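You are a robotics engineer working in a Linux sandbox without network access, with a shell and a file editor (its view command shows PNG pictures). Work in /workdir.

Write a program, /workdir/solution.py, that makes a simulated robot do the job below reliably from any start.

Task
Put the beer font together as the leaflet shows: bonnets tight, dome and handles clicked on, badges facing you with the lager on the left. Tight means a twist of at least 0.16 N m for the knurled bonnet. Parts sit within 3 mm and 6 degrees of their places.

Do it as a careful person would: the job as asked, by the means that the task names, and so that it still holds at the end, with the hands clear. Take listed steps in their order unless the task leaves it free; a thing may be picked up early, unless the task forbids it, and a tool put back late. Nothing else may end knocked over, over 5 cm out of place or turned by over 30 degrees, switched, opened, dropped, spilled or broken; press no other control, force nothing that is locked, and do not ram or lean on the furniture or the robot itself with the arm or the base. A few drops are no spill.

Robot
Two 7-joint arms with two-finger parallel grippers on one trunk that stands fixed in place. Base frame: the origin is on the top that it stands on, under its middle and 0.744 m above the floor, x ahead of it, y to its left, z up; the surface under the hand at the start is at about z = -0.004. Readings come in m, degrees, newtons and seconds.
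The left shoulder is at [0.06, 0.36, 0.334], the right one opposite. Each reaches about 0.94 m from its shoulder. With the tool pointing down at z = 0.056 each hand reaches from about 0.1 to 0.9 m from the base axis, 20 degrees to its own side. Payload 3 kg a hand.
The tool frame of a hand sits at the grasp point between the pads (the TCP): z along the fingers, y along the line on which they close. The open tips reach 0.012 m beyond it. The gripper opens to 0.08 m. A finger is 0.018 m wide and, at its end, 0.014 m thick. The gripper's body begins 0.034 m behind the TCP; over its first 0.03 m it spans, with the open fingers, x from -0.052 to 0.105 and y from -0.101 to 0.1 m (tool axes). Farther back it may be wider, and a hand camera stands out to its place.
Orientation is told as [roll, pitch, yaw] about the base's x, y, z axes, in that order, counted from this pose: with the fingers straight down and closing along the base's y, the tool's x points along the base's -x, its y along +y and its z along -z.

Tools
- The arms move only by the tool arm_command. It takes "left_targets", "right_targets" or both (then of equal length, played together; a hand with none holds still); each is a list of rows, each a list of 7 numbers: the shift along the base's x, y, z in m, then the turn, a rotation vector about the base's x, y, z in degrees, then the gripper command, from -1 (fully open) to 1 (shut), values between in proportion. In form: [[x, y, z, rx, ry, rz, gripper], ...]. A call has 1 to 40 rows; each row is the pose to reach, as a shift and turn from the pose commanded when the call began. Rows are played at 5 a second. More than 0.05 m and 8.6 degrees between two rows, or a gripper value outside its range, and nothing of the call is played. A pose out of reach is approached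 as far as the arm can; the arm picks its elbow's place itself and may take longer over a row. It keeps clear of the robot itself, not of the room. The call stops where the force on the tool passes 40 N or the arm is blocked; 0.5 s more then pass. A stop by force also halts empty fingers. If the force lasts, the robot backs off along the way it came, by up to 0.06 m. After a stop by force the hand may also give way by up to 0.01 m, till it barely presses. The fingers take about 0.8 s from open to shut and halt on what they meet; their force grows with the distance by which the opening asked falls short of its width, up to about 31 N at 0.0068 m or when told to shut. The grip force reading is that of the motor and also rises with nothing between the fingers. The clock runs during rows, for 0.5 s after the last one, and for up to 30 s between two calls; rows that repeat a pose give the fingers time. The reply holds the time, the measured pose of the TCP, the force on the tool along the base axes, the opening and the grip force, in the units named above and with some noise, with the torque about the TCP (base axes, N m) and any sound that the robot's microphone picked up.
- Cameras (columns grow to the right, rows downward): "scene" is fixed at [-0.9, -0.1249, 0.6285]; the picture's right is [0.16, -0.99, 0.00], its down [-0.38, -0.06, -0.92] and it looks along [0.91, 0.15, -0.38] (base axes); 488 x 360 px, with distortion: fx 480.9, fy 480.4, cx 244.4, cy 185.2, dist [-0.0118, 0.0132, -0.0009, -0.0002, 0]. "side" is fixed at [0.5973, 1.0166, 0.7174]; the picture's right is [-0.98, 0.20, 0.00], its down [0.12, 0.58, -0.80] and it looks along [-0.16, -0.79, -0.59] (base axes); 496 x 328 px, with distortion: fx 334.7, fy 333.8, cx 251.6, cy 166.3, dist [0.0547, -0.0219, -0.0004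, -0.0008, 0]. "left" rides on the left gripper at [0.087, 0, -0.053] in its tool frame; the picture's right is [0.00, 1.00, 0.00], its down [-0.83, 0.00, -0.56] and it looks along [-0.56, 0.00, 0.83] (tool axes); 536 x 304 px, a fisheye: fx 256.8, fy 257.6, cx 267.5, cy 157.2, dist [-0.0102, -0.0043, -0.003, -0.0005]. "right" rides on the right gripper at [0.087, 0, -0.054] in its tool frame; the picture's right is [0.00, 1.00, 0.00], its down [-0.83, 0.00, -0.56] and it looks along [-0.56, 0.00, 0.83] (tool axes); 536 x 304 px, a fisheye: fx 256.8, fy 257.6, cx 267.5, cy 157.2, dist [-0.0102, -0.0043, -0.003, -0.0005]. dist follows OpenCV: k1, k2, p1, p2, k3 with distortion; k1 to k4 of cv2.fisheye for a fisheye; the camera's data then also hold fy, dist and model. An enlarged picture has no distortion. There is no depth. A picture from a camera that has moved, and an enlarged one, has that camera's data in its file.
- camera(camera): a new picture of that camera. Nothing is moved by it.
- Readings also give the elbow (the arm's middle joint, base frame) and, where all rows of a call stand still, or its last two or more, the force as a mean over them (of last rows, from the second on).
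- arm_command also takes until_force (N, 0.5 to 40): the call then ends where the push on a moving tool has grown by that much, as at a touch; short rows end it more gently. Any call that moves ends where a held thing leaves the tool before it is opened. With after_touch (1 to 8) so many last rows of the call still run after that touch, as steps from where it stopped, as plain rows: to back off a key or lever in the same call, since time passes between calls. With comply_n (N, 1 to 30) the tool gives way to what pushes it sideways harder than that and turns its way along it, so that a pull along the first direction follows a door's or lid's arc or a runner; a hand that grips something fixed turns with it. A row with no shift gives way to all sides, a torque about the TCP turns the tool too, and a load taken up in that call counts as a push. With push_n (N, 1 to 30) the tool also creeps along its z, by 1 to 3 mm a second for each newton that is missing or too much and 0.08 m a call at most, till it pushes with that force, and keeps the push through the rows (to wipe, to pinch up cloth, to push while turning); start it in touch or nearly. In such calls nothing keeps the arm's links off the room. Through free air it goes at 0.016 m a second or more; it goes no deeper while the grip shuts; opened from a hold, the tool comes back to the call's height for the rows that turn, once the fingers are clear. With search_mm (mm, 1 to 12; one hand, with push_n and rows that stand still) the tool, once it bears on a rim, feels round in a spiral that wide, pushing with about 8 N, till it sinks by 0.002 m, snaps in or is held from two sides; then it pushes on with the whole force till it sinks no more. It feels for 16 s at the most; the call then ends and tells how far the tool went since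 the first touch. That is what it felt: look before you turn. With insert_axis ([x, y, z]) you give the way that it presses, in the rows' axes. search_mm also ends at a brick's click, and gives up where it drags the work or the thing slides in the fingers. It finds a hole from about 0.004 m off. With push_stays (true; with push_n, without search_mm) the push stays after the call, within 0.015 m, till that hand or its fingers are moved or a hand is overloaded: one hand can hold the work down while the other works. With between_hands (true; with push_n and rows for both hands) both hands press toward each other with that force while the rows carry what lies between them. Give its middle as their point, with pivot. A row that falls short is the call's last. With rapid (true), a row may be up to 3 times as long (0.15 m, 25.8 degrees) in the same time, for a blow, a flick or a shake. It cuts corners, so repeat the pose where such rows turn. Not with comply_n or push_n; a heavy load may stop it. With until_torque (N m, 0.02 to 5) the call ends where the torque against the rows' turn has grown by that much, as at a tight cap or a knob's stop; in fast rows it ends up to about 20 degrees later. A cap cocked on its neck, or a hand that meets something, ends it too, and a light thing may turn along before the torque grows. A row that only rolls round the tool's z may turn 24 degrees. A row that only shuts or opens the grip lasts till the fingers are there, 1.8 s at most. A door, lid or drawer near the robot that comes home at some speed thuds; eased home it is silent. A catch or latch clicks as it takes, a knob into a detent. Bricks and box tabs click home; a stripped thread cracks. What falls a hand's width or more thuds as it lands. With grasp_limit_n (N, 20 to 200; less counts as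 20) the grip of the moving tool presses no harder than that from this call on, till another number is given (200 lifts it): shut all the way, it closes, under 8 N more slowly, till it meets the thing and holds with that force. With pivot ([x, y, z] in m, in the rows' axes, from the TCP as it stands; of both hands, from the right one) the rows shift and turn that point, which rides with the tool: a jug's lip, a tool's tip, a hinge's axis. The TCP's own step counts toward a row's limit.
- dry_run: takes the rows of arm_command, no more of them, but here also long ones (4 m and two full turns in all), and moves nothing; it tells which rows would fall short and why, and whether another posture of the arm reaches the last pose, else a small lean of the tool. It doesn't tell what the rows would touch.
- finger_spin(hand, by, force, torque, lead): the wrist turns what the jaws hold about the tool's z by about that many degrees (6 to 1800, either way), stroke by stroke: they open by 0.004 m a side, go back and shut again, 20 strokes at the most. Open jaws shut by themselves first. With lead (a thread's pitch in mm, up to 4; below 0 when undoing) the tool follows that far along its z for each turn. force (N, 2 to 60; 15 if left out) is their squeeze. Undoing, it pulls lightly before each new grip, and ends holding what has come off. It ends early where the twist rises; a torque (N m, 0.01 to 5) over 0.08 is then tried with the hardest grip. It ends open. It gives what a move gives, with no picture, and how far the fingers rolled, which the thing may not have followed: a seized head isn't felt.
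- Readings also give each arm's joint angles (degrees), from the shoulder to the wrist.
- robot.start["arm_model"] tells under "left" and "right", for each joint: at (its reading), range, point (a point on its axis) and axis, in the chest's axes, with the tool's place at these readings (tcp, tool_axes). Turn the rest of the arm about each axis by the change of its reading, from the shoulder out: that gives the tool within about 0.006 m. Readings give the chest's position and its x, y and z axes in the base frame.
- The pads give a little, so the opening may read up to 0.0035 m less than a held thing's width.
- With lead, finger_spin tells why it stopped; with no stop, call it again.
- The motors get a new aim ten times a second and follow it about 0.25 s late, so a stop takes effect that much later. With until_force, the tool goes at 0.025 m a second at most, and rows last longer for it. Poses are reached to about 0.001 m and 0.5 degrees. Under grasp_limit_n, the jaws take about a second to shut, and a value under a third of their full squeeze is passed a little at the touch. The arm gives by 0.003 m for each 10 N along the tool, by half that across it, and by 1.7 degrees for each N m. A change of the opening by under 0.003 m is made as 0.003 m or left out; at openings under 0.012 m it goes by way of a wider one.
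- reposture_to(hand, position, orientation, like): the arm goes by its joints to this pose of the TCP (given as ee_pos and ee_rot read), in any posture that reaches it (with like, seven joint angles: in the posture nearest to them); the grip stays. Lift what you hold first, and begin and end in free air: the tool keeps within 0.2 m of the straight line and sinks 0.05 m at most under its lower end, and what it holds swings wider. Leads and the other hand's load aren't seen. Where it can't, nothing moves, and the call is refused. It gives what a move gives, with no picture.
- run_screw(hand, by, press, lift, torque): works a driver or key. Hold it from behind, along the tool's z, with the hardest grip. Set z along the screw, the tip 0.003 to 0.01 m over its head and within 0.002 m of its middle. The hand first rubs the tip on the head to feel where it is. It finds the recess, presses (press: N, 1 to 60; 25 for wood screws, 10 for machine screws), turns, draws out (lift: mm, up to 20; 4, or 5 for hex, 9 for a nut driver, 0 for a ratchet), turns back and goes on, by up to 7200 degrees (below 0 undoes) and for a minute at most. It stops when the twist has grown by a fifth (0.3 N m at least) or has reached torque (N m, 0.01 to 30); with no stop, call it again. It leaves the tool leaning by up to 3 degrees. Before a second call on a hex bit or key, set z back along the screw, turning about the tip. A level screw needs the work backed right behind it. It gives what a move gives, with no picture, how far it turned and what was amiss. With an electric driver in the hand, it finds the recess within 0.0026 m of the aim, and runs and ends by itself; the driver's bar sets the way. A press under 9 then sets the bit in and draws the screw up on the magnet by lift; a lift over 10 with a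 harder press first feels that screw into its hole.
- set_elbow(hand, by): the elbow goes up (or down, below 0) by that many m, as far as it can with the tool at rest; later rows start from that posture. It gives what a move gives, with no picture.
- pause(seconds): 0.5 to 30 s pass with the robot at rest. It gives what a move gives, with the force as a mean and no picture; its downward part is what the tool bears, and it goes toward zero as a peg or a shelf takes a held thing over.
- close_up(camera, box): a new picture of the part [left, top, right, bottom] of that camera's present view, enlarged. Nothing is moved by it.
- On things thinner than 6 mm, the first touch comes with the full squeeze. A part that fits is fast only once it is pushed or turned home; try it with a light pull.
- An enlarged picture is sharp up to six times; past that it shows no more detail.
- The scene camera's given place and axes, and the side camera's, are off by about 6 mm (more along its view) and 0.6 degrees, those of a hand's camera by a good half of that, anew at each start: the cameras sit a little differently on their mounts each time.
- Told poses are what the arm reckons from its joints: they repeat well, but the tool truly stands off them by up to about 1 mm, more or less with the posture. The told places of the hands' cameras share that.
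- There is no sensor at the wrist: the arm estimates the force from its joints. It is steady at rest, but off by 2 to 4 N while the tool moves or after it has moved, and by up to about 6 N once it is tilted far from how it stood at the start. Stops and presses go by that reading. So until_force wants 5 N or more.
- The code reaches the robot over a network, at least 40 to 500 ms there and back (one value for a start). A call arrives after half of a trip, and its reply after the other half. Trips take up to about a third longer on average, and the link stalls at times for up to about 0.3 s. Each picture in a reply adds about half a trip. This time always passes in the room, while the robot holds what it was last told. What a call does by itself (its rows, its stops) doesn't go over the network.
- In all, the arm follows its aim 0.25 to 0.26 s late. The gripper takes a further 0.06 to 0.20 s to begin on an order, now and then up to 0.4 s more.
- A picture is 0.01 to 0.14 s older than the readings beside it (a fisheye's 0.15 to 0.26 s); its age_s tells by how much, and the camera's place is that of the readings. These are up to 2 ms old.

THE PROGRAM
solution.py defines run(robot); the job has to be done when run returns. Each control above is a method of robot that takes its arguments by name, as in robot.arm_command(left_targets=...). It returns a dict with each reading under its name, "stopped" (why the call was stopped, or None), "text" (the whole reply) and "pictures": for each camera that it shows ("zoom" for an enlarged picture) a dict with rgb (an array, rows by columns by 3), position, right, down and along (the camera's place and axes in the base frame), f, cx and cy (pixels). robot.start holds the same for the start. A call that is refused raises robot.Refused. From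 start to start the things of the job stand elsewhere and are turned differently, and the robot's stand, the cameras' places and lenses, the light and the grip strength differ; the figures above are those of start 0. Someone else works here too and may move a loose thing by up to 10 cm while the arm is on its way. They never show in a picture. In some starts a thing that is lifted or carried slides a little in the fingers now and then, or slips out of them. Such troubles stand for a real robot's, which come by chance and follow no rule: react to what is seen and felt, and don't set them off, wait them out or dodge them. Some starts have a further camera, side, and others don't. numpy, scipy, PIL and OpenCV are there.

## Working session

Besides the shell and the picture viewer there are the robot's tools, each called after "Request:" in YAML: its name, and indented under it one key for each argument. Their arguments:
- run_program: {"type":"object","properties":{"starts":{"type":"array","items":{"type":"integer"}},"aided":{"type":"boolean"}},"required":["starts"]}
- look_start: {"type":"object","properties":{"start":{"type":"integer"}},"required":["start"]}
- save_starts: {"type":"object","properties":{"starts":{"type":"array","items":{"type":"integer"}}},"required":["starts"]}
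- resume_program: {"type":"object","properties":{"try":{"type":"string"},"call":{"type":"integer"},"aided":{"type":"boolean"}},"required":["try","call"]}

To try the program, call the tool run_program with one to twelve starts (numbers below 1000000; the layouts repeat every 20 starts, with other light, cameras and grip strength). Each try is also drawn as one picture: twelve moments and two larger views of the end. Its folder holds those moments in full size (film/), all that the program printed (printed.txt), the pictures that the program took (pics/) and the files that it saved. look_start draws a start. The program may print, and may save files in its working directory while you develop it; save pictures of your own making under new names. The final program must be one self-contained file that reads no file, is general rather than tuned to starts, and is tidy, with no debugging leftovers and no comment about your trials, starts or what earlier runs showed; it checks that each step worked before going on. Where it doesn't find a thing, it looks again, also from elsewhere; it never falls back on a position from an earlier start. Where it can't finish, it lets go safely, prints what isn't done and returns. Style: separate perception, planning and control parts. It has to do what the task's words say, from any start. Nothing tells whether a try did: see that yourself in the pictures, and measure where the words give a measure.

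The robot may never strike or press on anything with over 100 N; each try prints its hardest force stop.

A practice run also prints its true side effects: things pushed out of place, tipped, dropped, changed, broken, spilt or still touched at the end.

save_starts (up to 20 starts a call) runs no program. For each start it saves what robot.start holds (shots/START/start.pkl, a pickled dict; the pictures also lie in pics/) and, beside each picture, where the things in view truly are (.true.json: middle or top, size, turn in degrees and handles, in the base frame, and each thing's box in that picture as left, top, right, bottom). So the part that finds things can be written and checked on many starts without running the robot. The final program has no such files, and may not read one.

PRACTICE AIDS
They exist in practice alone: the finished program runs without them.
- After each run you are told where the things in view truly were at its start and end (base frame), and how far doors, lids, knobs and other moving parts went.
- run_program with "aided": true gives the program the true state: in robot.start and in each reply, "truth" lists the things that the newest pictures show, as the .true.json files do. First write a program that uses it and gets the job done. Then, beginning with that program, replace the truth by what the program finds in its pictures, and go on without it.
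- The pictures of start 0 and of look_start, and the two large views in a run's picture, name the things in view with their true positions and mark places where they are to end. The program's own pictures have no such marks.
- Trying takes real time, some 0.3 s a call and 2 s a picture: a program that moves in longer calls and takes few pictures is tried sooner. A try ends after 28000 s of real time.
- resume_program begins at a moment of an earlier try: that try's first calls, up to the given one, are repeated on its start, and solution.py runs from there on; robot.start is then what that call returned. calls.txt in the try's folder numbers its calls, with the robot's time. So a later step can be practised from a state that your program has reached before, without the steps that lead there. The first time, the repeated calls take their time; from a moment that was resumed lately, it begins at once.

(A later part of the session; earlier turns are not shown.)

View /workdir/v/a.png

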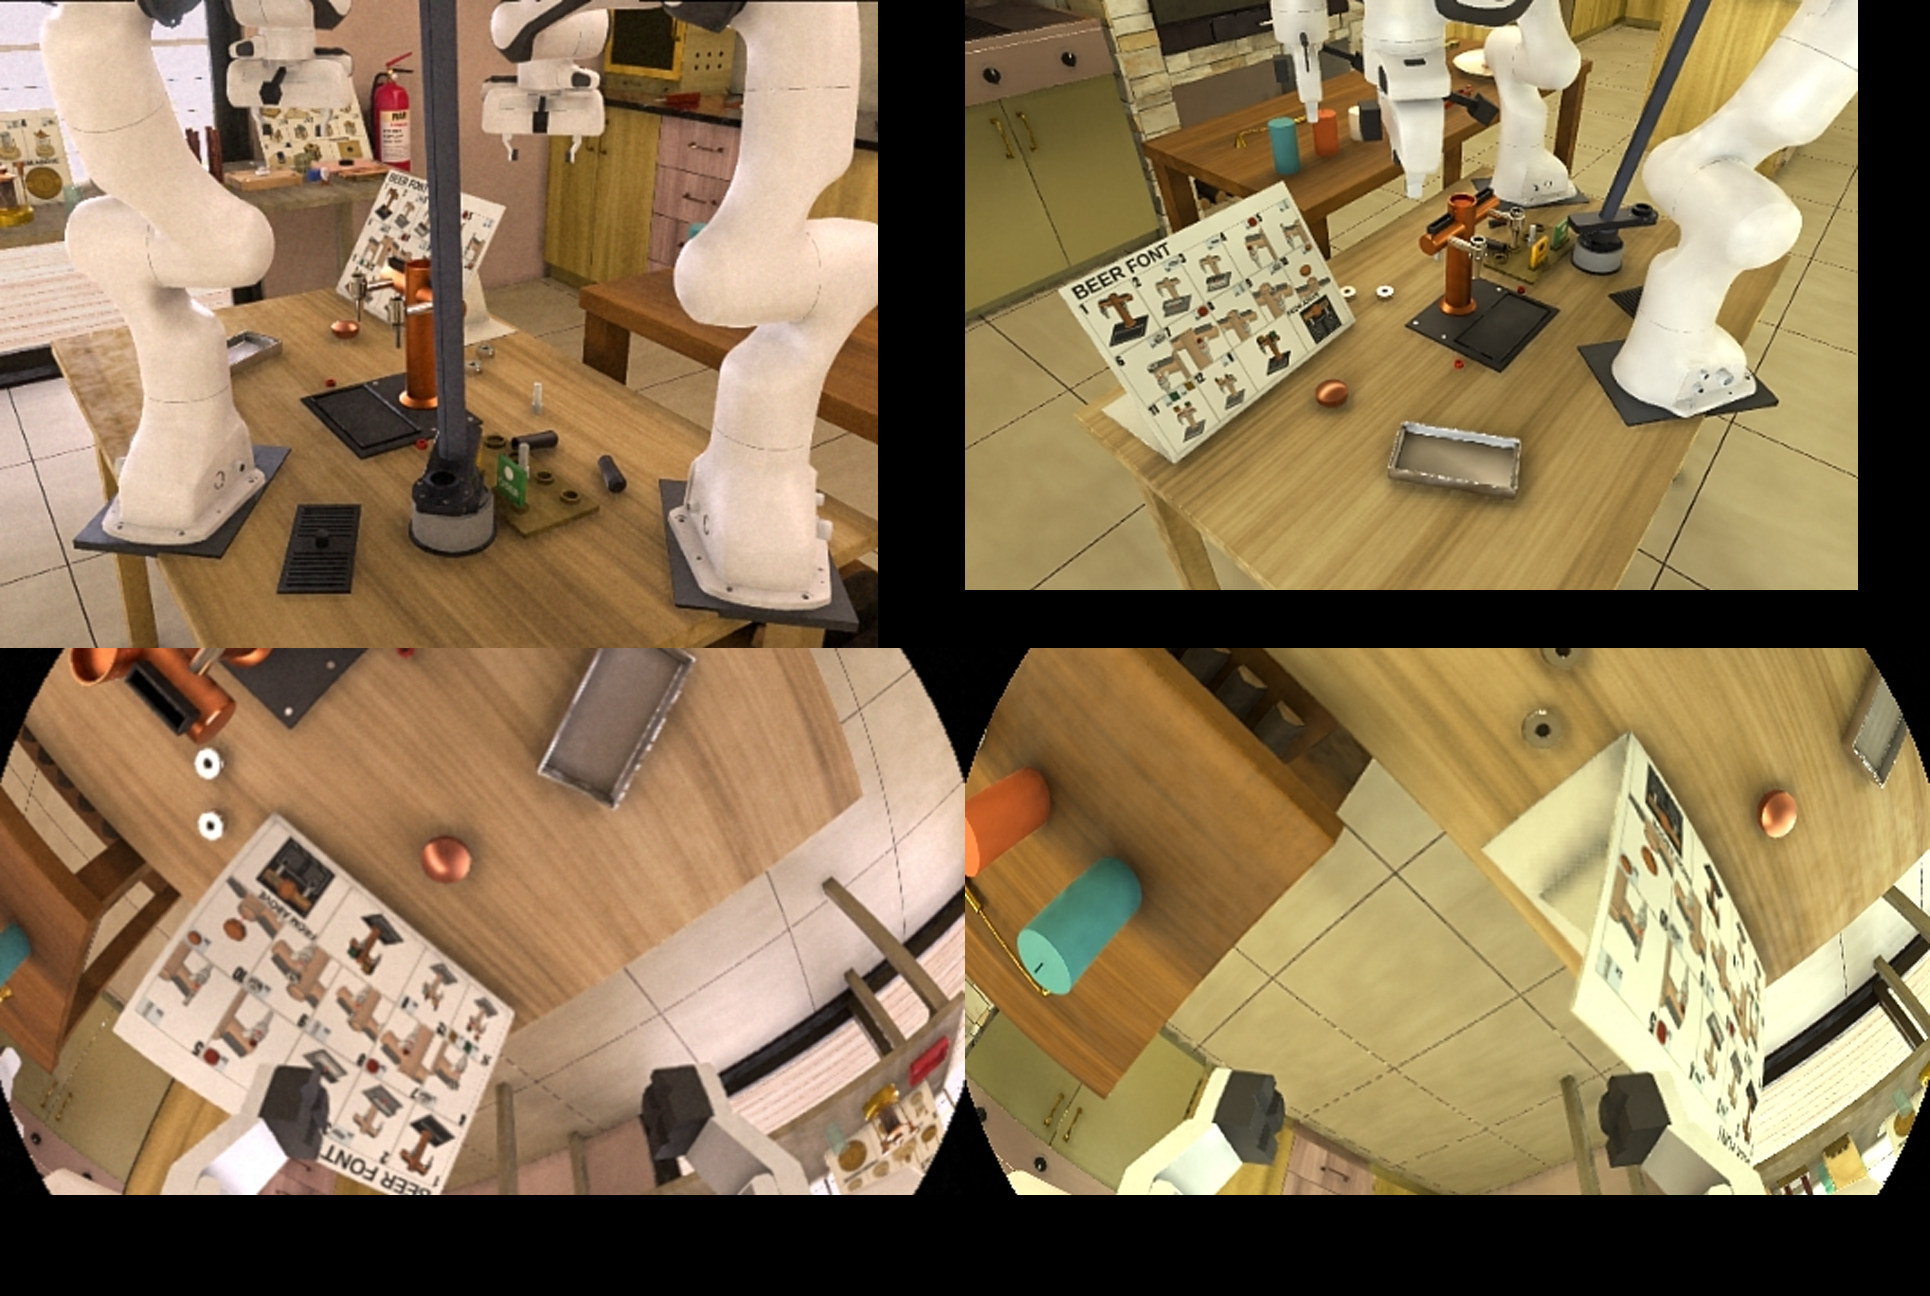

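View /workdir/v/b.png

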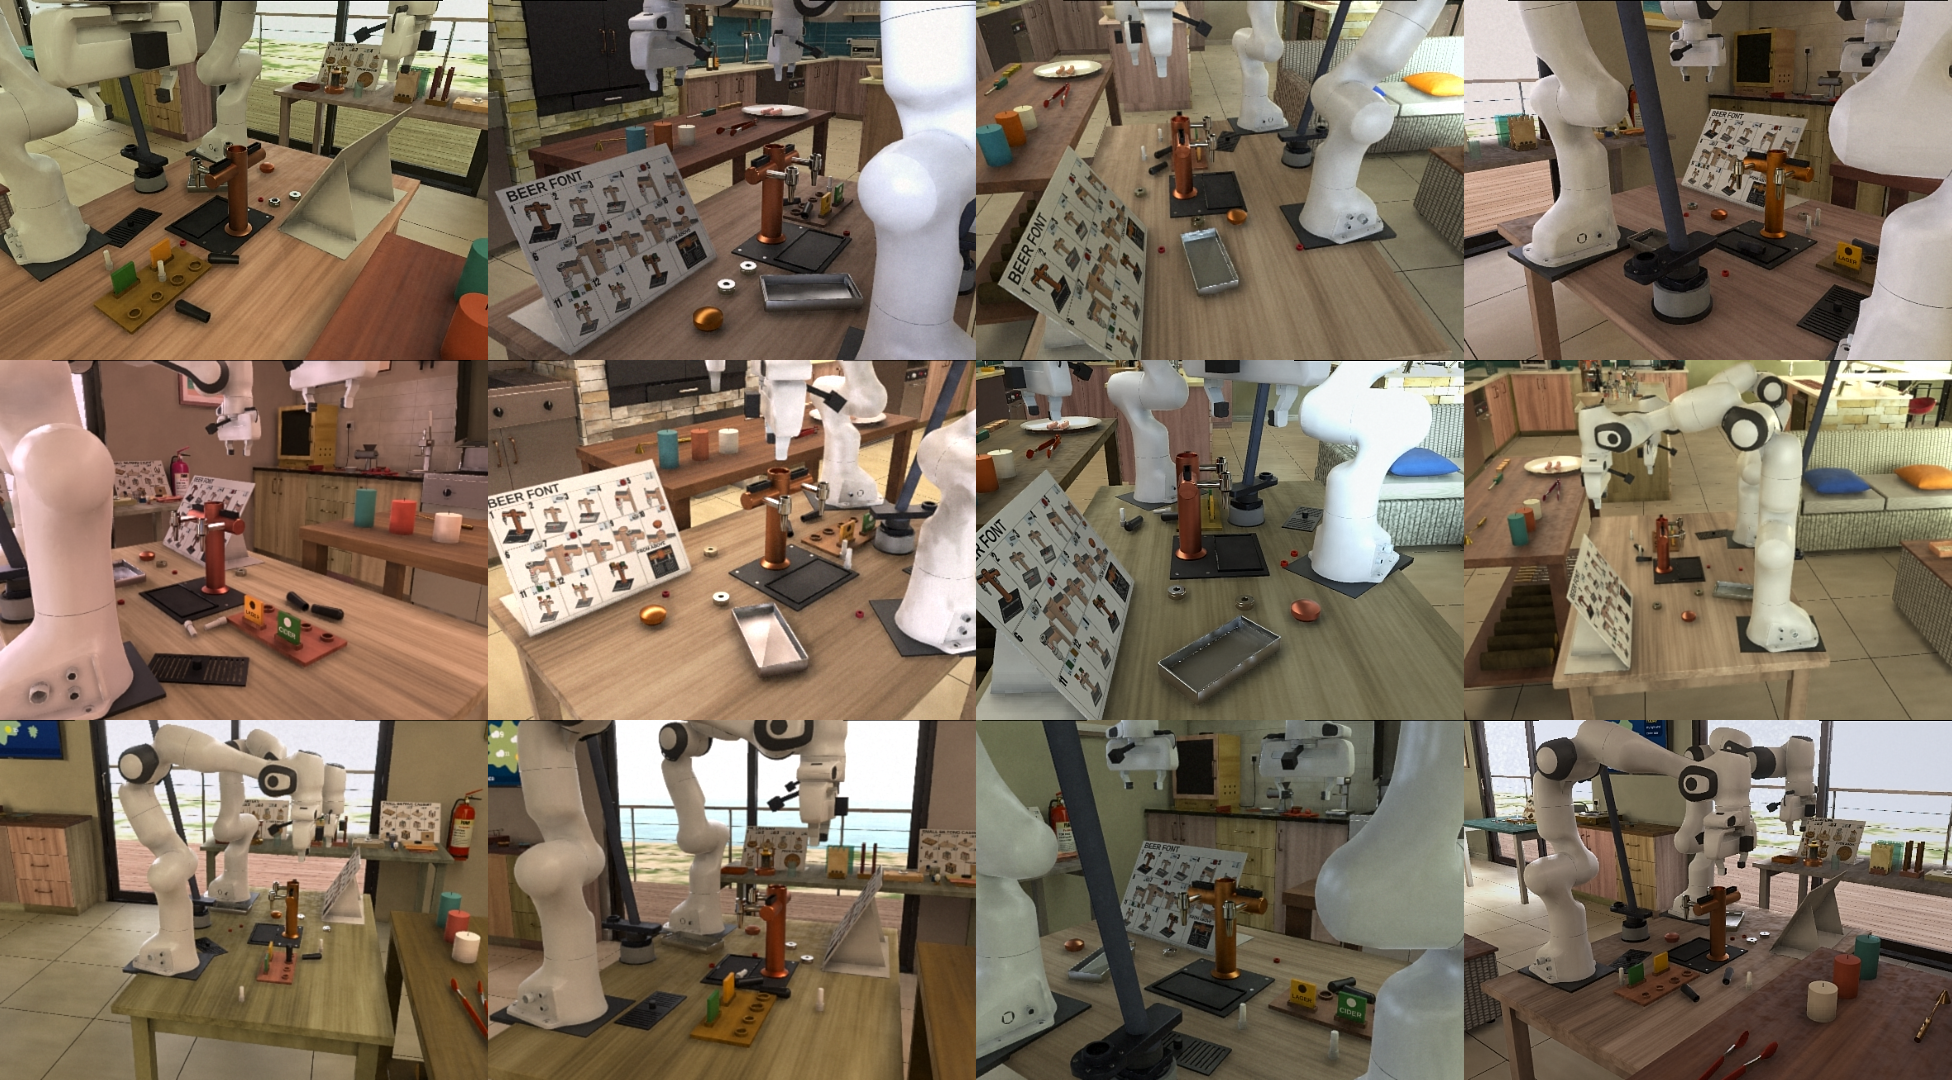

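View /workdir/v/c.png

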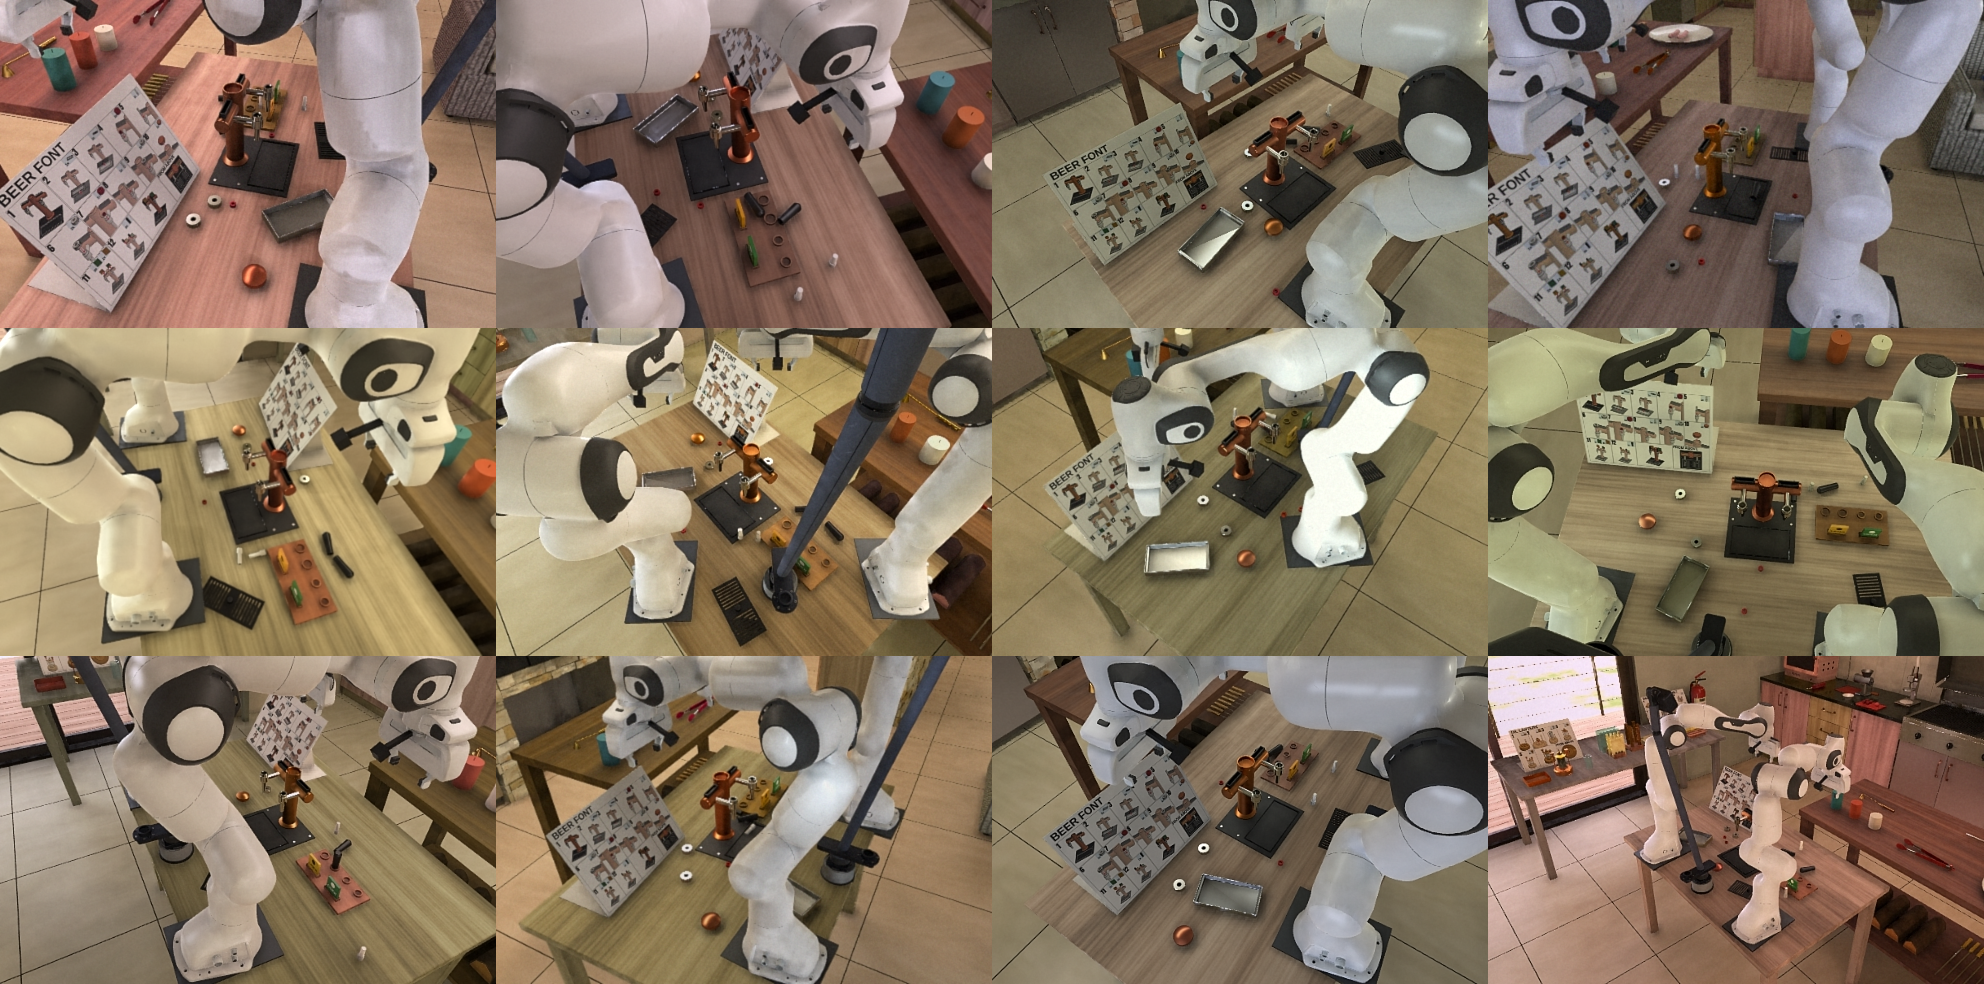

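```bash
cd /workdir; cat > dev/tab.py <<'E'
import json,glob,pickle,sys
def things(s):
    T={}
    for f in glob.glob(f'/workdir/shots/{s}/pics/*.true.json'):
        for t in json.load(open(f))['things']:
            T[(t['name'],tuple(t['centre']))]=t
    return sorted(T.values(),key=lambda t:t['name'])
if __name__=='__main__':
  import collections
  R=collections.defaultdict(list)
  for s in range(20):
    d=pickle.load(open(f'shots/{s}/start.pkl','rb'))
    print(s,d['left_ee_pos'],d['right_ee_pos'],d['left_ee_rot'],[(c,p['rgb'].shape[:2],p['f'],p.get('model')) for c,p in d['pictures'].items() if c in('left',)], [round(float(x),3) for x in d['pictures']['left']['position']-d['left_ee_pos']], d['pictures']['left']['along'],d['arm_model']['left']['point'][0])
    for t in things(s):
        R[t['name']].append((s,t))
  for n,l in R.items():
    if 'candle' in n: continue
    print(n, sorted(set(tuple(t['size']) for s,t in l)), set(k for s,t in l for k in t))
    print('; '.join(f"{s}:{t['centre'][0]:.2f},{t['centre'][1]:.2f},{t['centre'][2]*1000:.0f} y{t['yaw']:.0f}"+(f" t{t['tilt']}" if t.get('tilt') else '') for s,t in l))
E
python3 dev/tab.py
```

```text
0 [0.479, 0.3373, 0.4072] [0.5757, -0.0625, 0.36] [0.0, 0.0, 0.0] [('left', (304, 536), 256.8, 'fisheye')] [-0.087, -0.0, 0.053] [ 0.5629  0.0016 -0.8265] [0.06, 0.36, 0.0]
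1 [0.6776, 0.1721, 0.415] [0.5107, -0.3843, 0.445] [0.0, 0.0, 0.0] [('left', (304, 536), 256.8, 'fisheye')] [-0.087, -0.0, 0.053] [ 5.615e-01 -7.000e-04 -8.274e-01] [0.06, 0.36, 0.0]
2 [0.6272, 0.122, 0.4001] [0.5014, -0.3029, 0.3891] [0.0, 0.0, 0.1] [('left', (304, 536), 256.8, 'fisheye')] [-0.086, -0.0, 0.053] [ 0.563  -0.0023 -0.8265] [0.06, 0.36, 0.0]
3 [0.4722, 0.3073, 0.4351] [0.5301, -0.1298, 0.3587] [0.0, 0.0, 0.0] [('left', (304, 536), 256.8, 'fisheye')] [-0.086, 0.0, 0.053] [ 5.635e-01  1.000e-04 -8.262e-01] [0.06, 0.36, 0.0]
4 [0.5255, 0.4077, 0.3725] [0.6803, -0.0927, 0.3553] [0.0, 0.1, 0.0] [('left', (304, 536), 256.8, 'fisheye')] [-0.086, -0.0, 0.053] [ 5.600e-01  6.000e-04 -8.285e-01] [0.06, 0.36, 0.0]
5 [0.6284, 0.1062, 0.3489] [0.5434, -0.3658, 0.4434] [0.0, -0.1, -0.1] [('left', (304, 536), 256.8, 'fisheye')] [-0.086, 0.0, 0.053] [ 0.5629 -0.002  -0.8265] [0.06, 0.36, 0.0]
6 [0.3992, 0.363, 0.3858] [0.4857, 0.0168, 0.4331] [0.2, 0.1, 0.1] [('left', (304, 536), 256.8, 'fisheye')] [-0.086, -0.0, 0.054] [ 0.5614  0.004  -0.8276] [0.06, 0.36, 0.0]
7 [0.4819, 0.4482, 0.4002] [0.5214, -0.046, 0.3548] [0.0, 0.0, 0.0] [('left', (304, 536), 256.8, 'fisheye')] [-0.087, 0.0, 0.053] [ 0.5621 -0.0013 -0.8271] [0.06, 0.36, 0.0]
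8 [0.5873, 0.182, 0.3907] [0.4763, -0.3194, 0.3429] [0.0, 0.0, 0.0] [('left', (304, 536), 256.8, 'fisheye')] [-0.086, -0.0, 0.053] [ 0.5624  0.0011 -0.8268] [0.06, 0.36, 0.0]
9 [0.5045, 0.111, 0.3515] [0.4696, -0.3603, 0.4113] [0.0, 0.0, 0.1] [('left', (304, 536), 256.8, 'fisheye')] [-0.087, -0.0, 0.053] [ 5.631e-01 -3.000e-04 -8.265e-01] [0.06, 0.36, 0.0]
10 [0.4726, 0.2855, 0.4363] [0.567, -0.2012, 0.398] [0.0, 0.0, 0.0] [('left', (304, 536), 256.8, 'fisheye')] [-0.086, 0.0, 0.053] [ 0.5618  0.0016 -0.8272] [0.06, 0.36, 0.0]
11 [0.5013, 0.3762, 0.4262] [0.5323, -0.0387, 0.4076] [0.1, -0.1, -0.1] [('left', (304, 536), 256.8, 'fisheye')] [-0.086, 0.0, 0.053] [ 5.649e-01  3.000e-04 -8.252e-01] [0.06, 0.36, 0.0]
12 [0.5772, 0.1673, 0.4374] [0.5887, -0.2493, 0.3921] [0.0, 0.0, 0.0] [('left', (304, 536), 256.8, 'fisheye')] [-0.086, -0.0, 0.053] [ 5.643e-01  4.000e-04 -8.255e-01] [0.06, 0.36, 0.0]
13 [0.4809, 0.4982, 0.3386] [0.5381, -0.0187, 0.3521] [0.0, 0.0, 0.0] [('left', (304, 536), 256.8, 'fisheye')] [-0.086, 0.0, 0.053] [ 5.639e-01  5.000e-04 -8.259e-01] [0.06, 0.36, 0.0]
14 [0.5065, 0.3453, 0.3729] [0.5362, -0.0862, 0.3644] [0.0, 0.0, 0.0] [('left', (304, 536), 256.8, 'fisheye')] [-0.086, 0.0, 0.053] [ 5.617e-01 -8.000e-04 -8.274e-01] [0.06, 0.36, 0.0]
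15 [0.6287, 0.1564, 0.4297] [0.4298, -0.2807, 0.3642] [0.0, 0.0, 0.0] [('left', (304, 536), 256.8, 'fisheye')] [-0.086, 0.0, 0.053] [ 0.5633 -0.0009 -0.8263] [0.06, 0.36, 0.0]
16 [0.4811, 0.2399, 0.3691] [0.6102, -0.1518, 0.3999] [0.0, 0.0, 0.0] [('left', (304, 536), 256.8, 'fisheye')] [-0.087, 0.0, 0.053] [ 5.612e-01  4.000e-04 -8.277e-01] [0.06, 0.36, 0.0]
17 [0.4845, 0.0245, 0.4484] [0.427, -0.4031, 0.4536] [0.0, 0.0, 0.0] [('left', (304, 536), 256.8, 'fisheye')] [-0.086, -0.0, 0.053] [ 0.5625 -0.0009 -0.8269] [0.06, 0.36, 0.0]
18 [0.5036, 0.1844, 0.3932] [0.5484, -0.263, 0.3944] [0.0, 0.0, 0.0] [('left', (304, 536), 256.8, 'fisheye')] [-0.087, 0.0, 0.053] [ 5.635e-01 -4.000e-04 -8.261e-01] [0.06, 0.36, 0.0]
19 [0.4767, 0.2346, 0.3761] [0.6589, -0.1505, 0.3602] [0.0, 0.1, 0.0] [('left', (304, 536), 256.8, 'fisheye')] [-0.086, -0.0, 0.053] [ 5.624e-01  8.000e-04 -8.269e-01] [0.06, 0.36, 0.0]
black drip grid [(0.161, 0.077, 0.019), (0.162, 0.077, 0.019), (0.165, 0.079, 0.019), (0.169, 0.081, 0.02), (0.17, 0.081, 0.02), (0.173, 0.082, 0.02), (0.173, 0.083, 0.02), (0.175, 0.083, 0.02), (0.177, 0.084, 0.021), (0.181, 0.086, 0.021), (0.182, 0.087, 0.021), (0.184, 0.088, 0.021), (0.185, 0.088, 0.022), (0.186, 0.089, 0.022)] {'name', 'centre', 'box', 'foot_top_z', 'tilt', 'yaw', 'size'}
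0:-0.06,0.15,6 y-170; 1:0.14,-0.19,6 y-77; 2:0.08,-0.17,4 y-147; 3:0.21,-0.22,4 y64; 4:0.16,-0.23,-1 y0; 5:0.23,-0.41,3 y143; 6:-0.07,0.13,7 y-151; 7:-0.13,0.11,9 y-157; 8:0.21,-0.41,7 y-164; 9:0.11,-0.20,4 y139; 10:0.22,-0.29,8 y-90; 11:0.12,0.02,4 y-89; 12:0.14,-0.18,3 y-75; 13:0.16,-0.03,0 y116; 14:0.13,0.06,8 y93; 15:0.20,-0.22,2 y83; 16:0.24,-0.21,8 y-58; 17:0.22,-0.38,8 y-106; 18:0.22,-0.28,1 y37; 19:0.16,-0.12,1 y-23
black tap handle [(0.024, 0.024, 0.067), (0.024, 0.024, 0.068), (0.025, 0.025, 0.069), (0.026, 0.026, 0.071), (0.026, 0.026, 0.072), (0.026, 0.026, 0.073), (0.027, 0.027, 0.074), (0.027, 0.027, 0.076), (0.028, 0.028, 0.076), (0.028, 0.028, 0.077), (0.028, 0.028, 0.078)] {'name', 'centre', 'box', 'foot_top_z', 'tilt', 'yaw', 'size'}
0:0.21,-0.09,13 y16 t98; 0:0.15,-0.20,8 y105 t87; 1:0.44,-0.15,8 y123 t87; 1:0.50,-0.32,8 y-77 t87; 2:0.38,-0.20,17 y97 t88; 2:0.46,-0.26,11 y-56 t98; 3:0.50,-0.03,6 y-48 t87; 3:0.47,-0.14,12 y-63 t97; 4:0.26,0.02,7 y-3 t87; 4:0.43,-0.18,1 y-20 t88; 5:0.55,-0.29,5 y-16 t87; 5:0.57,-0.37,5 y26 t87; 6:0.27,-0.11,8 y179 t87; 6:0.18,-0.20,8 y119 t87; 7:0.26,-0.18,11 y-53 t87; 7:0.16,-0.13,19 y-84 t102; 8:0.51,-0.14,8 y105 t87; 8:0.54,-0.25,8 y22 t87; 9:0.49,-0.20,6 y-81 t87; 9:0.42,-0.26,38 y-86; 10:0.38,-0.09,16 y133 t88; 10:0.46,-0.11,10 y-104 t88; 11:0.48,-0.16,5 y54 t87; 11:0.45,-0.21,5 y146 t88; 12:0.49,-0.11,5 y-165 t87; 12:0.46,-0.27,5 y-106 t87; 13:0.42,0.06,2 y99 t88; 13:0.52,-0.07,2 y-162 t87; 14:0.40,-0.10,10 y13 t87; 14:0.38,-0.17,15 y51 t78; 15:0.53,-0.13,4 y-39 t87; 15:0.55,-0.27,4 y-23 t87; 16:0.50,-0.06,10 y-76 t87; 16:0.49,-0.17,10 y30 t87; 17:0.37,-0.28,20 y-6 t87; 17:0.46,-0.34,15 y43 t98; 18:0.54,-0.19,2 y22 t87; 18:0.54,-0.28,2 y170 t87; 19:0.48,-0.16,8 y67 t98; 19:0.50,-0.29,3 y137 t88
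copper dome cap [(0.049, 0.049, 0.026), (0.05, 0.05, 0.027), (0.051, 0.051, 0.028), (0.052, 0.052, 0.028), (0.053, 0.053, 0.028), (0.054, 0.054, 0.029), (0.055, 0.055, 0.029), (0.055, 0.055, 0.03), (0.056, 0.056, 0.03)] {'name', 'centre', 'box', 'foot_top_z', 'tilt', 'yaw', 'size'}
0:0.60,0.30,10 y168; 1:0.25,0.33,10 y-54; 2:0.40,0.36,9 y-143; 3:0.30,0.29,9 y-71; 4:0.39,0.21,3 y-32; 5:0.37,0.27,7 y86; 6:0.63,0.29,11 y83; 7:0.28,0.42,13 y-23; 8:0.32,0.27,11 y99; 9:0.29,0.17,8 y-128; 10:0.24,0.38,13 y12; 11:0.37,0.54,8 y153; 12:0.14,0.05,7 y-138; 13:0.38,0.46,4 y-65; 14:0.17,0.27,12 y89; 15:0.23,0.26,6 y5; 16:0.33,0.48,12 y-115; 17:0.33,0.27,12 y-46; 18:0.30,0.36,5 y-171; 19:0.36,0.29,5 y118
font leaflet [(0.389, 0.178, 0.246), (0.392, 0.18, 0.248), (0.393, 0.18, 0.248), (0.399, 0.183, 0.252), (0.4, 0.184, 0.253), (0.402, 0.184, 0.254), (0.403, 0.185, 0.255), (0.404, 0.185, 0.255), (0.405, 0.186, 0.256), (0.413, 0.189, 0.261), (0.416, 0.191, 0.263), (0.418, 0.192, 0.264), (0.419, 0.192, 0.265), (0.421, 0.193, 0.266), (0.423, 0.194, 0.267), (0.434, 0.199, 0.274)] {'name', 'centre', 'box', 'foot_top_z', 'tilt', 'yaw', 'size'}
0:0.75,0.18,124 y-137; 1:0.59,0.24,133 y-94; 2:0.62,0.32,125 y-98; 3:0.65,0.49,126 y-94; 4:0.63,0.30,123 y-99; 5:0.58,0.24,124 y-89; 7:0.64,0.18,126 y-130; 8:0.59,0.33,125 y-84; 9:0.56,0.37,118 y-87; 10:0.61,0.31,125 y-86; 11:0.62,0.36,120 y-98; 12:0.58,0.35,115 y-89; 13:0.55,0.51,116 y-84; 14:0.59,0.41,122 y-94; 15:0.60,0.32,117 y-89; 16:0.67,0.42,131 y-95; 17:0.57,0.25,130 y-86; 18:0.63,0.32,118 y-89; 19:0.65,0.39,118 y-98
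green cider badge [(0.049, 0.007, 0.054), (0.049, 0.008, 0.054), (0.05, 0.008, 0.056), (0.051, 0.008, 0.057), (0.052, 0.008, 0.057), (0.052, 0.008, 0.058), (0.053, 0.008, 0.059), (0.054, 0.008, 0.06), (0.055, 0.008, 0.061), (0.055, 0.008, 0.062), (0.056, 0.009, 0.062), (0.056, 0.009, 0.063)] {'name', 'centre', 'box', 'foot_top_z', 'tilt', 'yaw', 'size'}
0:0.06,-0.07,35 y-139; 1:0.34,-0.35,35 y-89; 2:0.32,-0.33,35 y-97; 3:0.34,-0.18,35 y-94; 4:0.29,-0.28,27 y-96; 5:0.41,-0.44,33 y-84; 6:0.05,-0.07,38 y-142; 7:0.01,-0.14,40 y-130; 8:0.41,-0.38,34 y-84; 9:0.36,-0.34,31 y-86; 10:0.38,-0.30,39 y-87; 11:0.34,-0.22,32 y-96; 12:0.29,-0.32,35 y-94; 13:0.36,-0.14,29 y-84; 14:0.27,-0.22,36 y-95; 15:0.38,-0.34,30 y-86; 16:0.34,-0.22,35 y-95; 17:0.34,-0.44,39 y-86; 18:0.37,-0.34,29 y-89; 19:0.34,-0.25,31 y-95
knurled bonnet [(0.032, 0.032, 0.014), (0.033, 0.033, 0.014), (0.033, 0.033, 0.015), (0.034, 0.034, 0.015), (0.035, 0.035, 0.015), (0.036, 0.036, 0.016), (0.037, 0.037, 0.016)] {'name', 'centre', 'box', 'foot_top_z', 'tilt', 'yaw', 'size'}
0:0.47,0.04,3 y-125; 0:0.55,0.02,3 y-35; 1:0.40,0.14,3 y-150; 1:0.43,0.21,3 y-95; 2:0.41,0.15,2 y32; 2:0.42,0.25,2 y171; 3:0.56,0.11,2 y68; 3:0.41,0.29,2 y44; 4:0.53,0.03,-3 y91; 4:0.40,0.33,-3 y-90; 5:0.55,-0.03,1 y-158; 5:0.38,0.18,1 y132; 6:0.50,0.01,4 y-70; 6:0.49,0.24,4 y-68; 7:0.34,0.31,7 y-75; 7:0.41,0.19,7 y-84; 8:0.28,0.11,5 y166; 8:0.43,0.20,5 y-112; 9:0.52,0.08,2 y95; 9:0.40,0.18,2 y-92; 10:0.48,0.16,6 y179; 10:0.40,0.26,6 y-17; 11:0.46,0.28,1 y175; 11:0.46,0.42,1 y83; 12:0.40,0.20,0 y125; 12:0.41,0.28,0 y27; 13:0.46,0.22,-2 y35; 13:0.29,0.36,-2 y151; 14:0.50,0.15,6 y161; 14:0.37,0.33,6 y97; 15:0.58,0.07,0 y1; 15:0.32,0.27,0 y59; 16:0.47,0.28,6 y-33; 16:0.50,0.36,6 y82; 17:0.34,0.05,5 y-98; 17:0.37,0.14,5 y10; 18:0.40,0.29,-2 y24; 18:0.41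,0.20,-2 y-46; 19:0.28,0.22,-1 y-10; 19:0.45,0.27,-1 y-16
red seat seal [(0.015, 0.014, 0.008), (0.015, 0.015, 0.009), (0.016, 0.015, 0.009), (0.016, 0.016, 0.009), (0.017, 0.016, 0.009), (0.017, 0.016, 0.01)] {'name', 'centre', 'box', 'foot_top_z', 'tilt', 'yaw', 'size'}
0:0.20,0.07,0 y0; 0:0.38,0.26,0 y91; 1:0.32,-0.16,0 y-138; 1:0.35,0.14,0 y55; 2:0.25,-0.14,-2 y-51; 2:0.15,-0.05,-2 y80; 3:0.51,0.38,-1 y-108; 3:0.17,0.44,-1 y-108; 4:0.14,0.01,-6 y86; 4:0.34,0.30,-6 y44; 5:0.39,0.09,-2 y-41; 5:0.19,-0.06,-2 y-9; 6:0.20,0.31,1 y-131; 6:0.61,0.20,1 y152; 7:0.14,0.26,3 y-25; 7:0.09,0.24,3 y-125; 8:0.24,-0.09,2 y-150; 8:0.12,-0.07,2 y-79; 9:0.15,-0.04,-1 y24; 9:0.18,0.02,-1 y49; 10:0.32,0.15,3 y-73; 10:0.23,0.02,3 y-92; 11:0.24,0.22,-2 y-157; 11:0.55,0.02,-2 y151; 12:0.35,0.23,-3 y35; 12:0.32,0.19,-3 y62; 13:0.15,0.16,-5 y39; 13:0.22,0.34,-5 y-134; 14:0.37,0.24,3 y19; 14:0.45,0.41,3 y131; 15:0.14,-0.11,-3 y-164; 15:0.11,0.16,-3 y-171; 16:0.36,0.33,3 y42; 16:0.34,0.38,3 y92; 17:0.43,0.12,2 y134; 17:0.11,-0.09,2 y-172; 18:0.39,0.13,-5 y13; 18:0.41,0.36,-5 y127; 19:0.49,-0.10,-5 y-14; 19:0.52,0.02,-5 y36
steel drip tray [(0.168, 0.084, 0.022), (0.169, 0.084, 0.022), (0.169, 0.085, 0.023), (0.173, 0.086, 0.023), (0.177, 0.088, 0.024), (0.178, 0.089, 0.024), (0.181, 0.09, 0.024), (0.181, 0.091, 0.024), (0.183, 0.092, 0.024), (0.185, 0.093, 0.025), (0.189, 0.095, 0.025), (0.19, 0.095, 0.025), (0.191, 0.095, 0.025), (0.192, 0.096, 0.026), (0.194, 0.097, 0.026), (0.195, 0.097, 0.026)] {'name', 'centre', 'box', 'foot_top_z', 'tilt', 'yaw', 'size'}
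0:0.44,0.47,8 y157; 1:0.17,0.13,8 y39; 2:0.25,0.19,6 y29; 3:0.41,0.44,7 y-85; 4:0.14,0.19,1 y92; 5:0.24,0.15,5 y-85; 6:0.41,0.39,9 y101; 7:0.48,0.40,11 y-180; 8:0.14,0.12,9 y-13; 9:0.09,0.19,6 y-3; 10:0.10,0.17,10 y-13; 11:0.32,0.38,6 y15; 12:0.21,0.34,5 y111; 13:0.22,0.55,2 y53; 14:0.25,0.36,10 y5; 15:0.16,0.02,4 y-116; 16:0.12,0.13,10 y31; 17:0.17,0.17,10 y-55; 18:0.11,0.16,3 y-42; 19:0.30,0.41,3 y179
white piston [(0.015, 0.015, 0.047), (0.016, 0.016, 0.048), (0.016, 0.016, 0.049), (0.016, 0.016, 0.05), (0.016, 0.016, 0.051), (0.017, 0.017, 0.052), (0.017, 0.017, 0.053), (0.017, 0.017, 0.054), (0.018, 0.018, 0.054)] {'name', 'centre', 'box', 'foot_top_z', 'tilt', 'yaw', 'size'}
0:0.34,-0.08,21 y-158; 0:0.12,-0.08,31 y108; 1:0.24,-0.33,21 y-67; 1:0.38,-0.29,31 y22; 2:0.49,-0.42,20 y-18; 2:0.38,-0.46,20 y-117; 3:0.54,-0.13,20 y-25; 3:0.47,-0.28,20 y170; 4:0.51,-0.03,14 y-157; 4:0.45,-0.03,14 y-147; 5:0.33,-0.28,1 y100 t93; 5:0.28,-0.28,1 y-26 t94; 6:0.17,0.12,29 y-141; 6:0.16,0.06,23 y151; 7:0.28,-0.21,25 y-170; 7:0.14,-0.21,6 y-127 t94; 8:0.53,-0.20,21 y54; 8:0.58,-0.35,21 y52; 9:0.52,-0.12,18 y33; 9:0.33,-0.53,18 y-123; 10:0.58,-0.15,24 y44; 10:0.34,-0.04,12 y-5 t93; 11:0.24,-0.04,18 y-176; 11:0.23,-0.22,18 y27; 12:0.24,-0.32,19 y-102; 12:0.58,-0.13,19 y27; 13:0.26,-0.11,15 y108; 13:0.52,-0.16,15 y-158; 14:0.45,-0.20,22 y-136; 14:0.10,-0.17,22 y-93; 15:0.37,-0.15,16 y80; 15:0.59,-0.22,16 y-1; 16:0.24,-0.04,22 y48; 16:0.47,-0.30,22 y-94; 17:0.46,-0.25,24 y-109; 17:0.35,-0.53,24 y153; 18:0.41,-0.23,26 y-7; 18:0.34,-0.12,22 y71; 19:0.43,-0.31,27 y143; 19:0.52,-0.04,17 y-84
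yellow lager badge [(0.049, 0.007, 0.054), (0.049, 0.008, 0.054), (0.05, 0.008, 0.056), (0.051, 0.008, 0.057), (0.052, 0.008, 0.057), (0.052, 0.008, 0.058), (0.053, 0.008, 0.059), (0.054, 0.008, 0.06), (0.055, 0.008, 0.061), (0.055, 0.008, 0.062), (0.056, 0.009, 0.062), (0.056, 0.009, 0.063)] {'name', 'centre', 'box', 'foot_top_z', 'tilt', 'yaw', 'size'}
0:0.14,-0.00,35 y-139; 1:0.34,-0.25,35 y-89; 2:0.33,-0.23,35 y-97; 3:0.35,-0.08,35 y-94; 4:0.30,-0.19,27 y-96; 5:0.39,-0.34,33 y-84; 6:0.13,-0.01,38 y-142; 7:0.08,-0.06,40 y-130; 8:0.40,-0.29,34 y-84; 9:0.36,-0.25,31 y-86; 10:0.37,-0.20,39 y-87; 11:0.34,-0.12,32 y-96; 12:0.30,-0.21,35 y-94; 13:0.35,-0.05,29 y-84; 14:0.27,-0.13,36 y-95; 15:0.38,-0.25,30 y-86; 16:0.35,-0.13,35 y-95; 17:0.33,-0.33,39 y-86; 18:0.37,-0.24,29 y-89; 19:0.35,-0.15,31 y-95
```

```bash
cd /workdir; cat > dev/base.py <<'E'
import numpy as np, cv2, pickle, math
from scipy.spatial.transform import Rotation as Rot
R0=np.diag([-1.,1.,-1.])
def Rz(d): return Rot.from_euler('z',d,degrees=True).as_matrix()
def Ry(d): return Rot.from_euler('y',d,degrees=True).as_matrix()
def Rx(d): return Rot.from_euler('x',d,degrees=True).as_matrix()
class Arm:
    def __init__(s,robot,side):
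        s.r=robot;s.side=side
        st=robot.start
        s.p=np.array(st[side+'_ee_pos'],float)
        s.R=Rot.from_euler('xyz',st[side+'_ee_rot'],degrees=True).as_matrix()
        s.g=1-2*st[side+'_width']/0.08
        s.g=float(np.clip(s.g,-1,1))
        if st[side+'_gripper_force']>10: s.g=1
        s.last=st
    def go(s,p=None,R=None,w=None,step=0.045,rstep=8,hold=0,**kw):
        p=s.p if p is None else np.array(p,float)
        R=s.R if R is None else R
        if w is not None: s.g=float(np.clip(1-2*w/0.08,-1,1))
        while True:
            d=p-s.p; rv=Rot.from_matrix(R@s.R.T).as_rotvec(degrees=True)
            n=max(1,math.ceil(np.linalg.norm(d)/step),math.ceil(np.linalg.norm(rv)/rstep))
            m=min(n,40-hold)
            rows=[list(map(float,[*(d*k/n),*(rv*k/n),s.g])) for k in range(1,m+1)]
            rows+=[rows[-1]]*hold
            o=s.r.arm_command(**{s.side+'_targets':rows},**kw)
            s.last=o
            if o['stopped']:
                print('STOP',o['stopped']); s.sync(o); return o
            s.p=s.p+d*m/n; s.R=Rot.from_rotvec(rv*m/n,degrees=True).as_matrix()@s.R
            if m==n: return o
    def sync(s,o):
        s.last=o
        s.p=np.array(o[s.side+'_ee_pos'],float)
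        s.R=Rot.from_euler('xyz',o[s.side+'_ee_rot'],degrees=True).as_matrix()
E
cat > dev/e1.py <<'E'
def run(robot):
    print([a for a in dir(robot) if not a.startswith('_')])
    print(robot.start.keys())
    print(robot.start.get('truth'))
    L=Arm(robot,'left')
    o=L.go([0.40,0.31,0.27],Rz(6)@Ry(-28))
    print(o['text'],o.keys(),list(o['pictures']))
    o=robot.camera(camera='left')
    print(o['text'],o.keys(),list(o['pictures']))
    for x in range(4):
      for y in range(3):
        b=[110+x*80,40+y*75,110+x*80+100,40+y*75+90]
        o=robot.close_up(camera='left',box=b)
    print(o['text'],{k:(v.shape if k=='rgb' else v) for k,v in o['pictures']['zoom'].items()})
    print(robot.pause(seconds=0.5)['text'])
E
cat dev/base.py dev/e1.py > solution.py
```

```text
(no output)
```

Request:
run_program:
  starts: [8]
  aided: true

```text
start 8: the program ran to its end; ended at 9 s after 15 calls; force stops 0; side effects: none; picture: runs/002_start8/film.png
truly, at the start (base frame, m): steel drip tray middle [0.143, 0.115, 0.009], turned -13.0 degrees; black drip grid middle [0.214, -0.406, 0.007], turned -164.0 degrees; red seat seal middle [0.244, -0.087, 0.002], turned -150.0 degrees; white piston middle [0.527, -0.195, 0.021], turned 54.0 degrees; yellow lager badge middle [0.395, -0.289, 0.034], turned -84.0 degrees; red seat seal middle [0.116, -0.065, 0.002], turned -79.0 degrees; white piston middle [0.584, -0.353, 0.021], turned 52.0 degrees; green cider badge middle [0.405, -0.382, 0.034], turned -84.0 degrees; knurled bonnet middle [0.282, 0.113, 0.005], turned 166.0 degrees; black tap handle middle [0.507, -0.145, 0.008], turned 105.0 degrees; knurled bonnet middle [0.426, 0.201, 0.005], turned -112.0 degrees; black tap handle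 middle [0.54, -0.246, 0.008], turned 22.0 degrees; copper dome cap middle [0.316, 0.273, 0.011], turned 99.0 degrees; font leaflet middle [0.591, 0.333, 0.125], turned -84.0 degrees
truly, at the end (base frame, m): steel drip tray middle [0.143, 0.115, 0.009], turned -13.0 degrees; black drip grid middle [0.214, -0.406, 0.007], turned -164.0 degrees; red seat seal middle [0.244, -0.087, 0.002], turned -150.0 degrees; white piston middle [0.527, -0.195, 0.021], turned 54.0 degrees; yellow lager badge middle [0.395, -0.289, 0.034], turned -84.0 degrees; red seat seal middle [0.116, -0.065, 0.002], turned -79.0 degrees; white piston middle [0.584, -0.353, 0.021], turned 52.0 degrees; green cider badge middle [0.405, -0.382, 0.034], turned -84.0 degrees; knurled bonnet middle [0.282, 0.113, 0.005], turned 166.0 degrees; black tap handle middle [0.507, -0.145, 0.008], turned 105.0 degrees; knurled bonnet middle [0.426, 0.201, 0.005], turned -112.0 degrees; black tap handle middle [0.54, -0.246, 0.008], turned 22.0 degrees; copper dome cap middle [0.316, 0.273, 0.011], turned 99.0 degrees; font leaflet middle [0.591, 0.333, 0.125], turned -84.0 degrees
e': [0.049, 0.049, 0.026], 'yaw': 99.0, 'tilt': 0, 'foot_top_z': [-0.002, 0.024]}, {'name': 'font leaflet', 'centre': [0.591, 0.333, 0.125], 'size': [0.404, 0.185, 0.255], 'yaw': -84.0, 'tilt': 0, 'foot_top_z': [-0.002, 0.253]}]
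time: 3.2
left_ee_pos: [0.3996, 0.31, 0.2701]
left_ee_rot: [-0.3, -28.1, 6.4]
left_force: [1.3, -0.7, 1.2]
left_moment: [0.2, 0.04, 0.12]
left_width: 0.0801
left_gripper_force: 0.2
left_joint angles: [32.2, -49.0, -31.6, 173.9, -57.4, 33.7, 55.3]
left_elbow: [-0.0799, 0.4991, 0.5939]
right_ee_pos: [0.4763, -0.3196, 0.3425]
right_ee_rot: [0.0, 0.0, 0.0]
right_force: [0.1, 0.3, 0.4]
right_moment: [0.04, -0.14, -0.07]
right_width: 0.0801
right_gripper_force: 0.1
right_joint angles: [0.4, -23.1, 4.8, 141.0, 2.1, 62.0, 3.8]
right_elbow: [0.012, -0.353, 0.6569]
left joints allow a turn about the tool's z of: [210.0, -60.0]
chest position: [-0.0001, -0.0001, 0.3338]
chest axes: [[1.0, 0.0002, 0.0], [-0.0002, 1.0, 0.0], [0.0, 0.0, 1.0]] dict_keys(['stopped', 'text', 'time', 'left_ee_pos', 'left_ee_rot', 'left_force', 'left_moment', 'left_width', 'left_gripper_force', 'left_joint angles', 'left_elbow', 'right_ee_pos', 'right_ee_rot', 'right_force', 'right_moment', 'right_width', 'right_gripper_force', 'right_joint angles', 'right_elbow', "left joints allow a turn about the tool's z of", 'chest position', 'chest axes', 'truth', 'pictures']) []
taken dict_keys(['stopped', 'text', 'taken', 'truth', 'pictures']) ['left']
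3.26 times; it has an f, cx and cy of its own {'position': array([0.2991, 0.2991, 0.2767]), 'right': array([-0.1083,  0.9941, -0.0028]), 'down': array([0.4631, 0.0529, 0.8847]), 'along': array([ 0.8797,  0.0945, -0.466 ]), 'f': 836.5, 'cx': -280.5, 'cy': -61.6, 'age_s': 0.174, 'rgb': (536, 536, 3)}
time: 8.9
left_ee_pos: [0.3998, 0.3101, 0.2701]
left_ee_rot: [-0.2, -28.0, 6.3]
left_force: [1.5, -0.7, 1.3]
left_mean force: [1.53, -0.7, 1.31]
left_moment: [0.21, 0.05, 0.08]
left_width: 0.0801
left_gripper_force: 0.0
left_joint angles: [32.2, -49.0, -31.6, 173.8, -57.3, 33.9, 55.2]
left_elbow: [-0.0799, 0.4991, 0.5939]
right_ee_pos: [0.4763, -0.3196, 0.3425]
right_ee_rot: [0.0, 0.0, 0.0]
right_force: [-0.2, 0.1, 0.5]
right_mean force: [0.01, 0.16, 0.32]
right_moment: [0.03, -0.16, -0.07]
right_width: 0.0801
right_gripper_force: 0.1
right_joint angles: [0.4, -23.1, 4.8, 141.0, 2.1, 62.0, 3.8]
right_elbow: [0.012, -0.353, 0.6569]
chest position: [-0.0, -0.0001, 0.3338]
chest axes: [[1.0, 0.0, 0.0], [0.0, 1.0, 0.0], [0.0, 0.0, 1.0]]
```

```bash
cd /workdir; ls -R runs | head -70; head -c 900 runs/002_start8/printed.txt; cat runs/002_start8/calls.txt | cut -c1-200
```

```text
runs:
002_start8

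runs/002_start8:
calls.txt
film
film.png
pics
printed.txt
solution.py

runs/002_start8/film:
00_0s.png
01_0s.png
02_0s.png
03_5s.png
04_5s.png
05_5s.png
06_5s.png
07_5s.png
08_5s.png
09_9s.png
10_9s.png
11_9s.png

runs/002_start8/pics:
000_left.json
000_left.png
000_right.json
000_right.png
000_scene.json
000_scene.png
000_side.json
000_side.png
002_left.json
002_left.png
003_zoom.json
003_zoom.png
004_zoom.json
004_zoom.png
005_zoom.json
005_zoom.png
006_zoom.json
006_zoom.png
007_zoom.json
007_zoom.png
009_zoom.json
009_zoom.png
010_zoom.json
010_zoom.png
011_zoom.json
011_zoom.png
012_zoom.json
012_zoom.png
013_zoom.json
013_zoom.png
014_zoom.json
014_zoom.png
015_zoom.json
015_zoom.png
['Refused', 'start']
dict_keys(['stopped', 'text', 'time', 'left_ee_pos', 'left_ee_rot', 'left_force', 'left_moment', 'left_width', 'left_gripper_force', 'left_joint angles', 'left_elbow', 'right_ee_pos', 'right_ee_rot', 'right_force', 'right_moment', 'right_width', 'right_gripper_force', 'right_joint angles', 'right_elbow', 'chest position', 'chest axes', 'truth', 'pictures', 'arm_model'])
[{'name': 'steel drip tray', 'centre': [0.143, 0.115, 0.009], 'size': [0.168, 0.084, 0.022], 'yaw': -13.0, 'tilt': 0, 'foot_top_z': [-0.002, 0.02]}, {'name': 'black drip grid', 'centre': [0.214, -0.406, 0.007], 'size': [0.161, 0.077, 0.019], 'yaw': -164.0, 'tilt': 0, 'foot_top_z': [-0.002, 0.016]}, {'name': 'red seat seal', 'centre': [0.244, -0.087, 0.002], 'size': [0.015, 0.014, 0.008], 'yaw': -150.0, 'tilt': 0, 'foot_top_z': [-0.002, 0.006]}, {'name': 'white piston', 'centre': [0.527, -0.195, 0.021]1 3.2 s arm_command
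2 3.5 s camera
3 3.8 s close_up
4 4.1 s close_up
5 4.5 s close_up
6 4.8 s close_up
7 5.2 s close_up
8 5.5 s close_up
9 5.8 s close_up
10 6.2 s close_up
11 6.5 s close_up
12 6.9 s close_up
13 7.2 s close_up
14 7.6 s close_up
15 8.9 s pause
```

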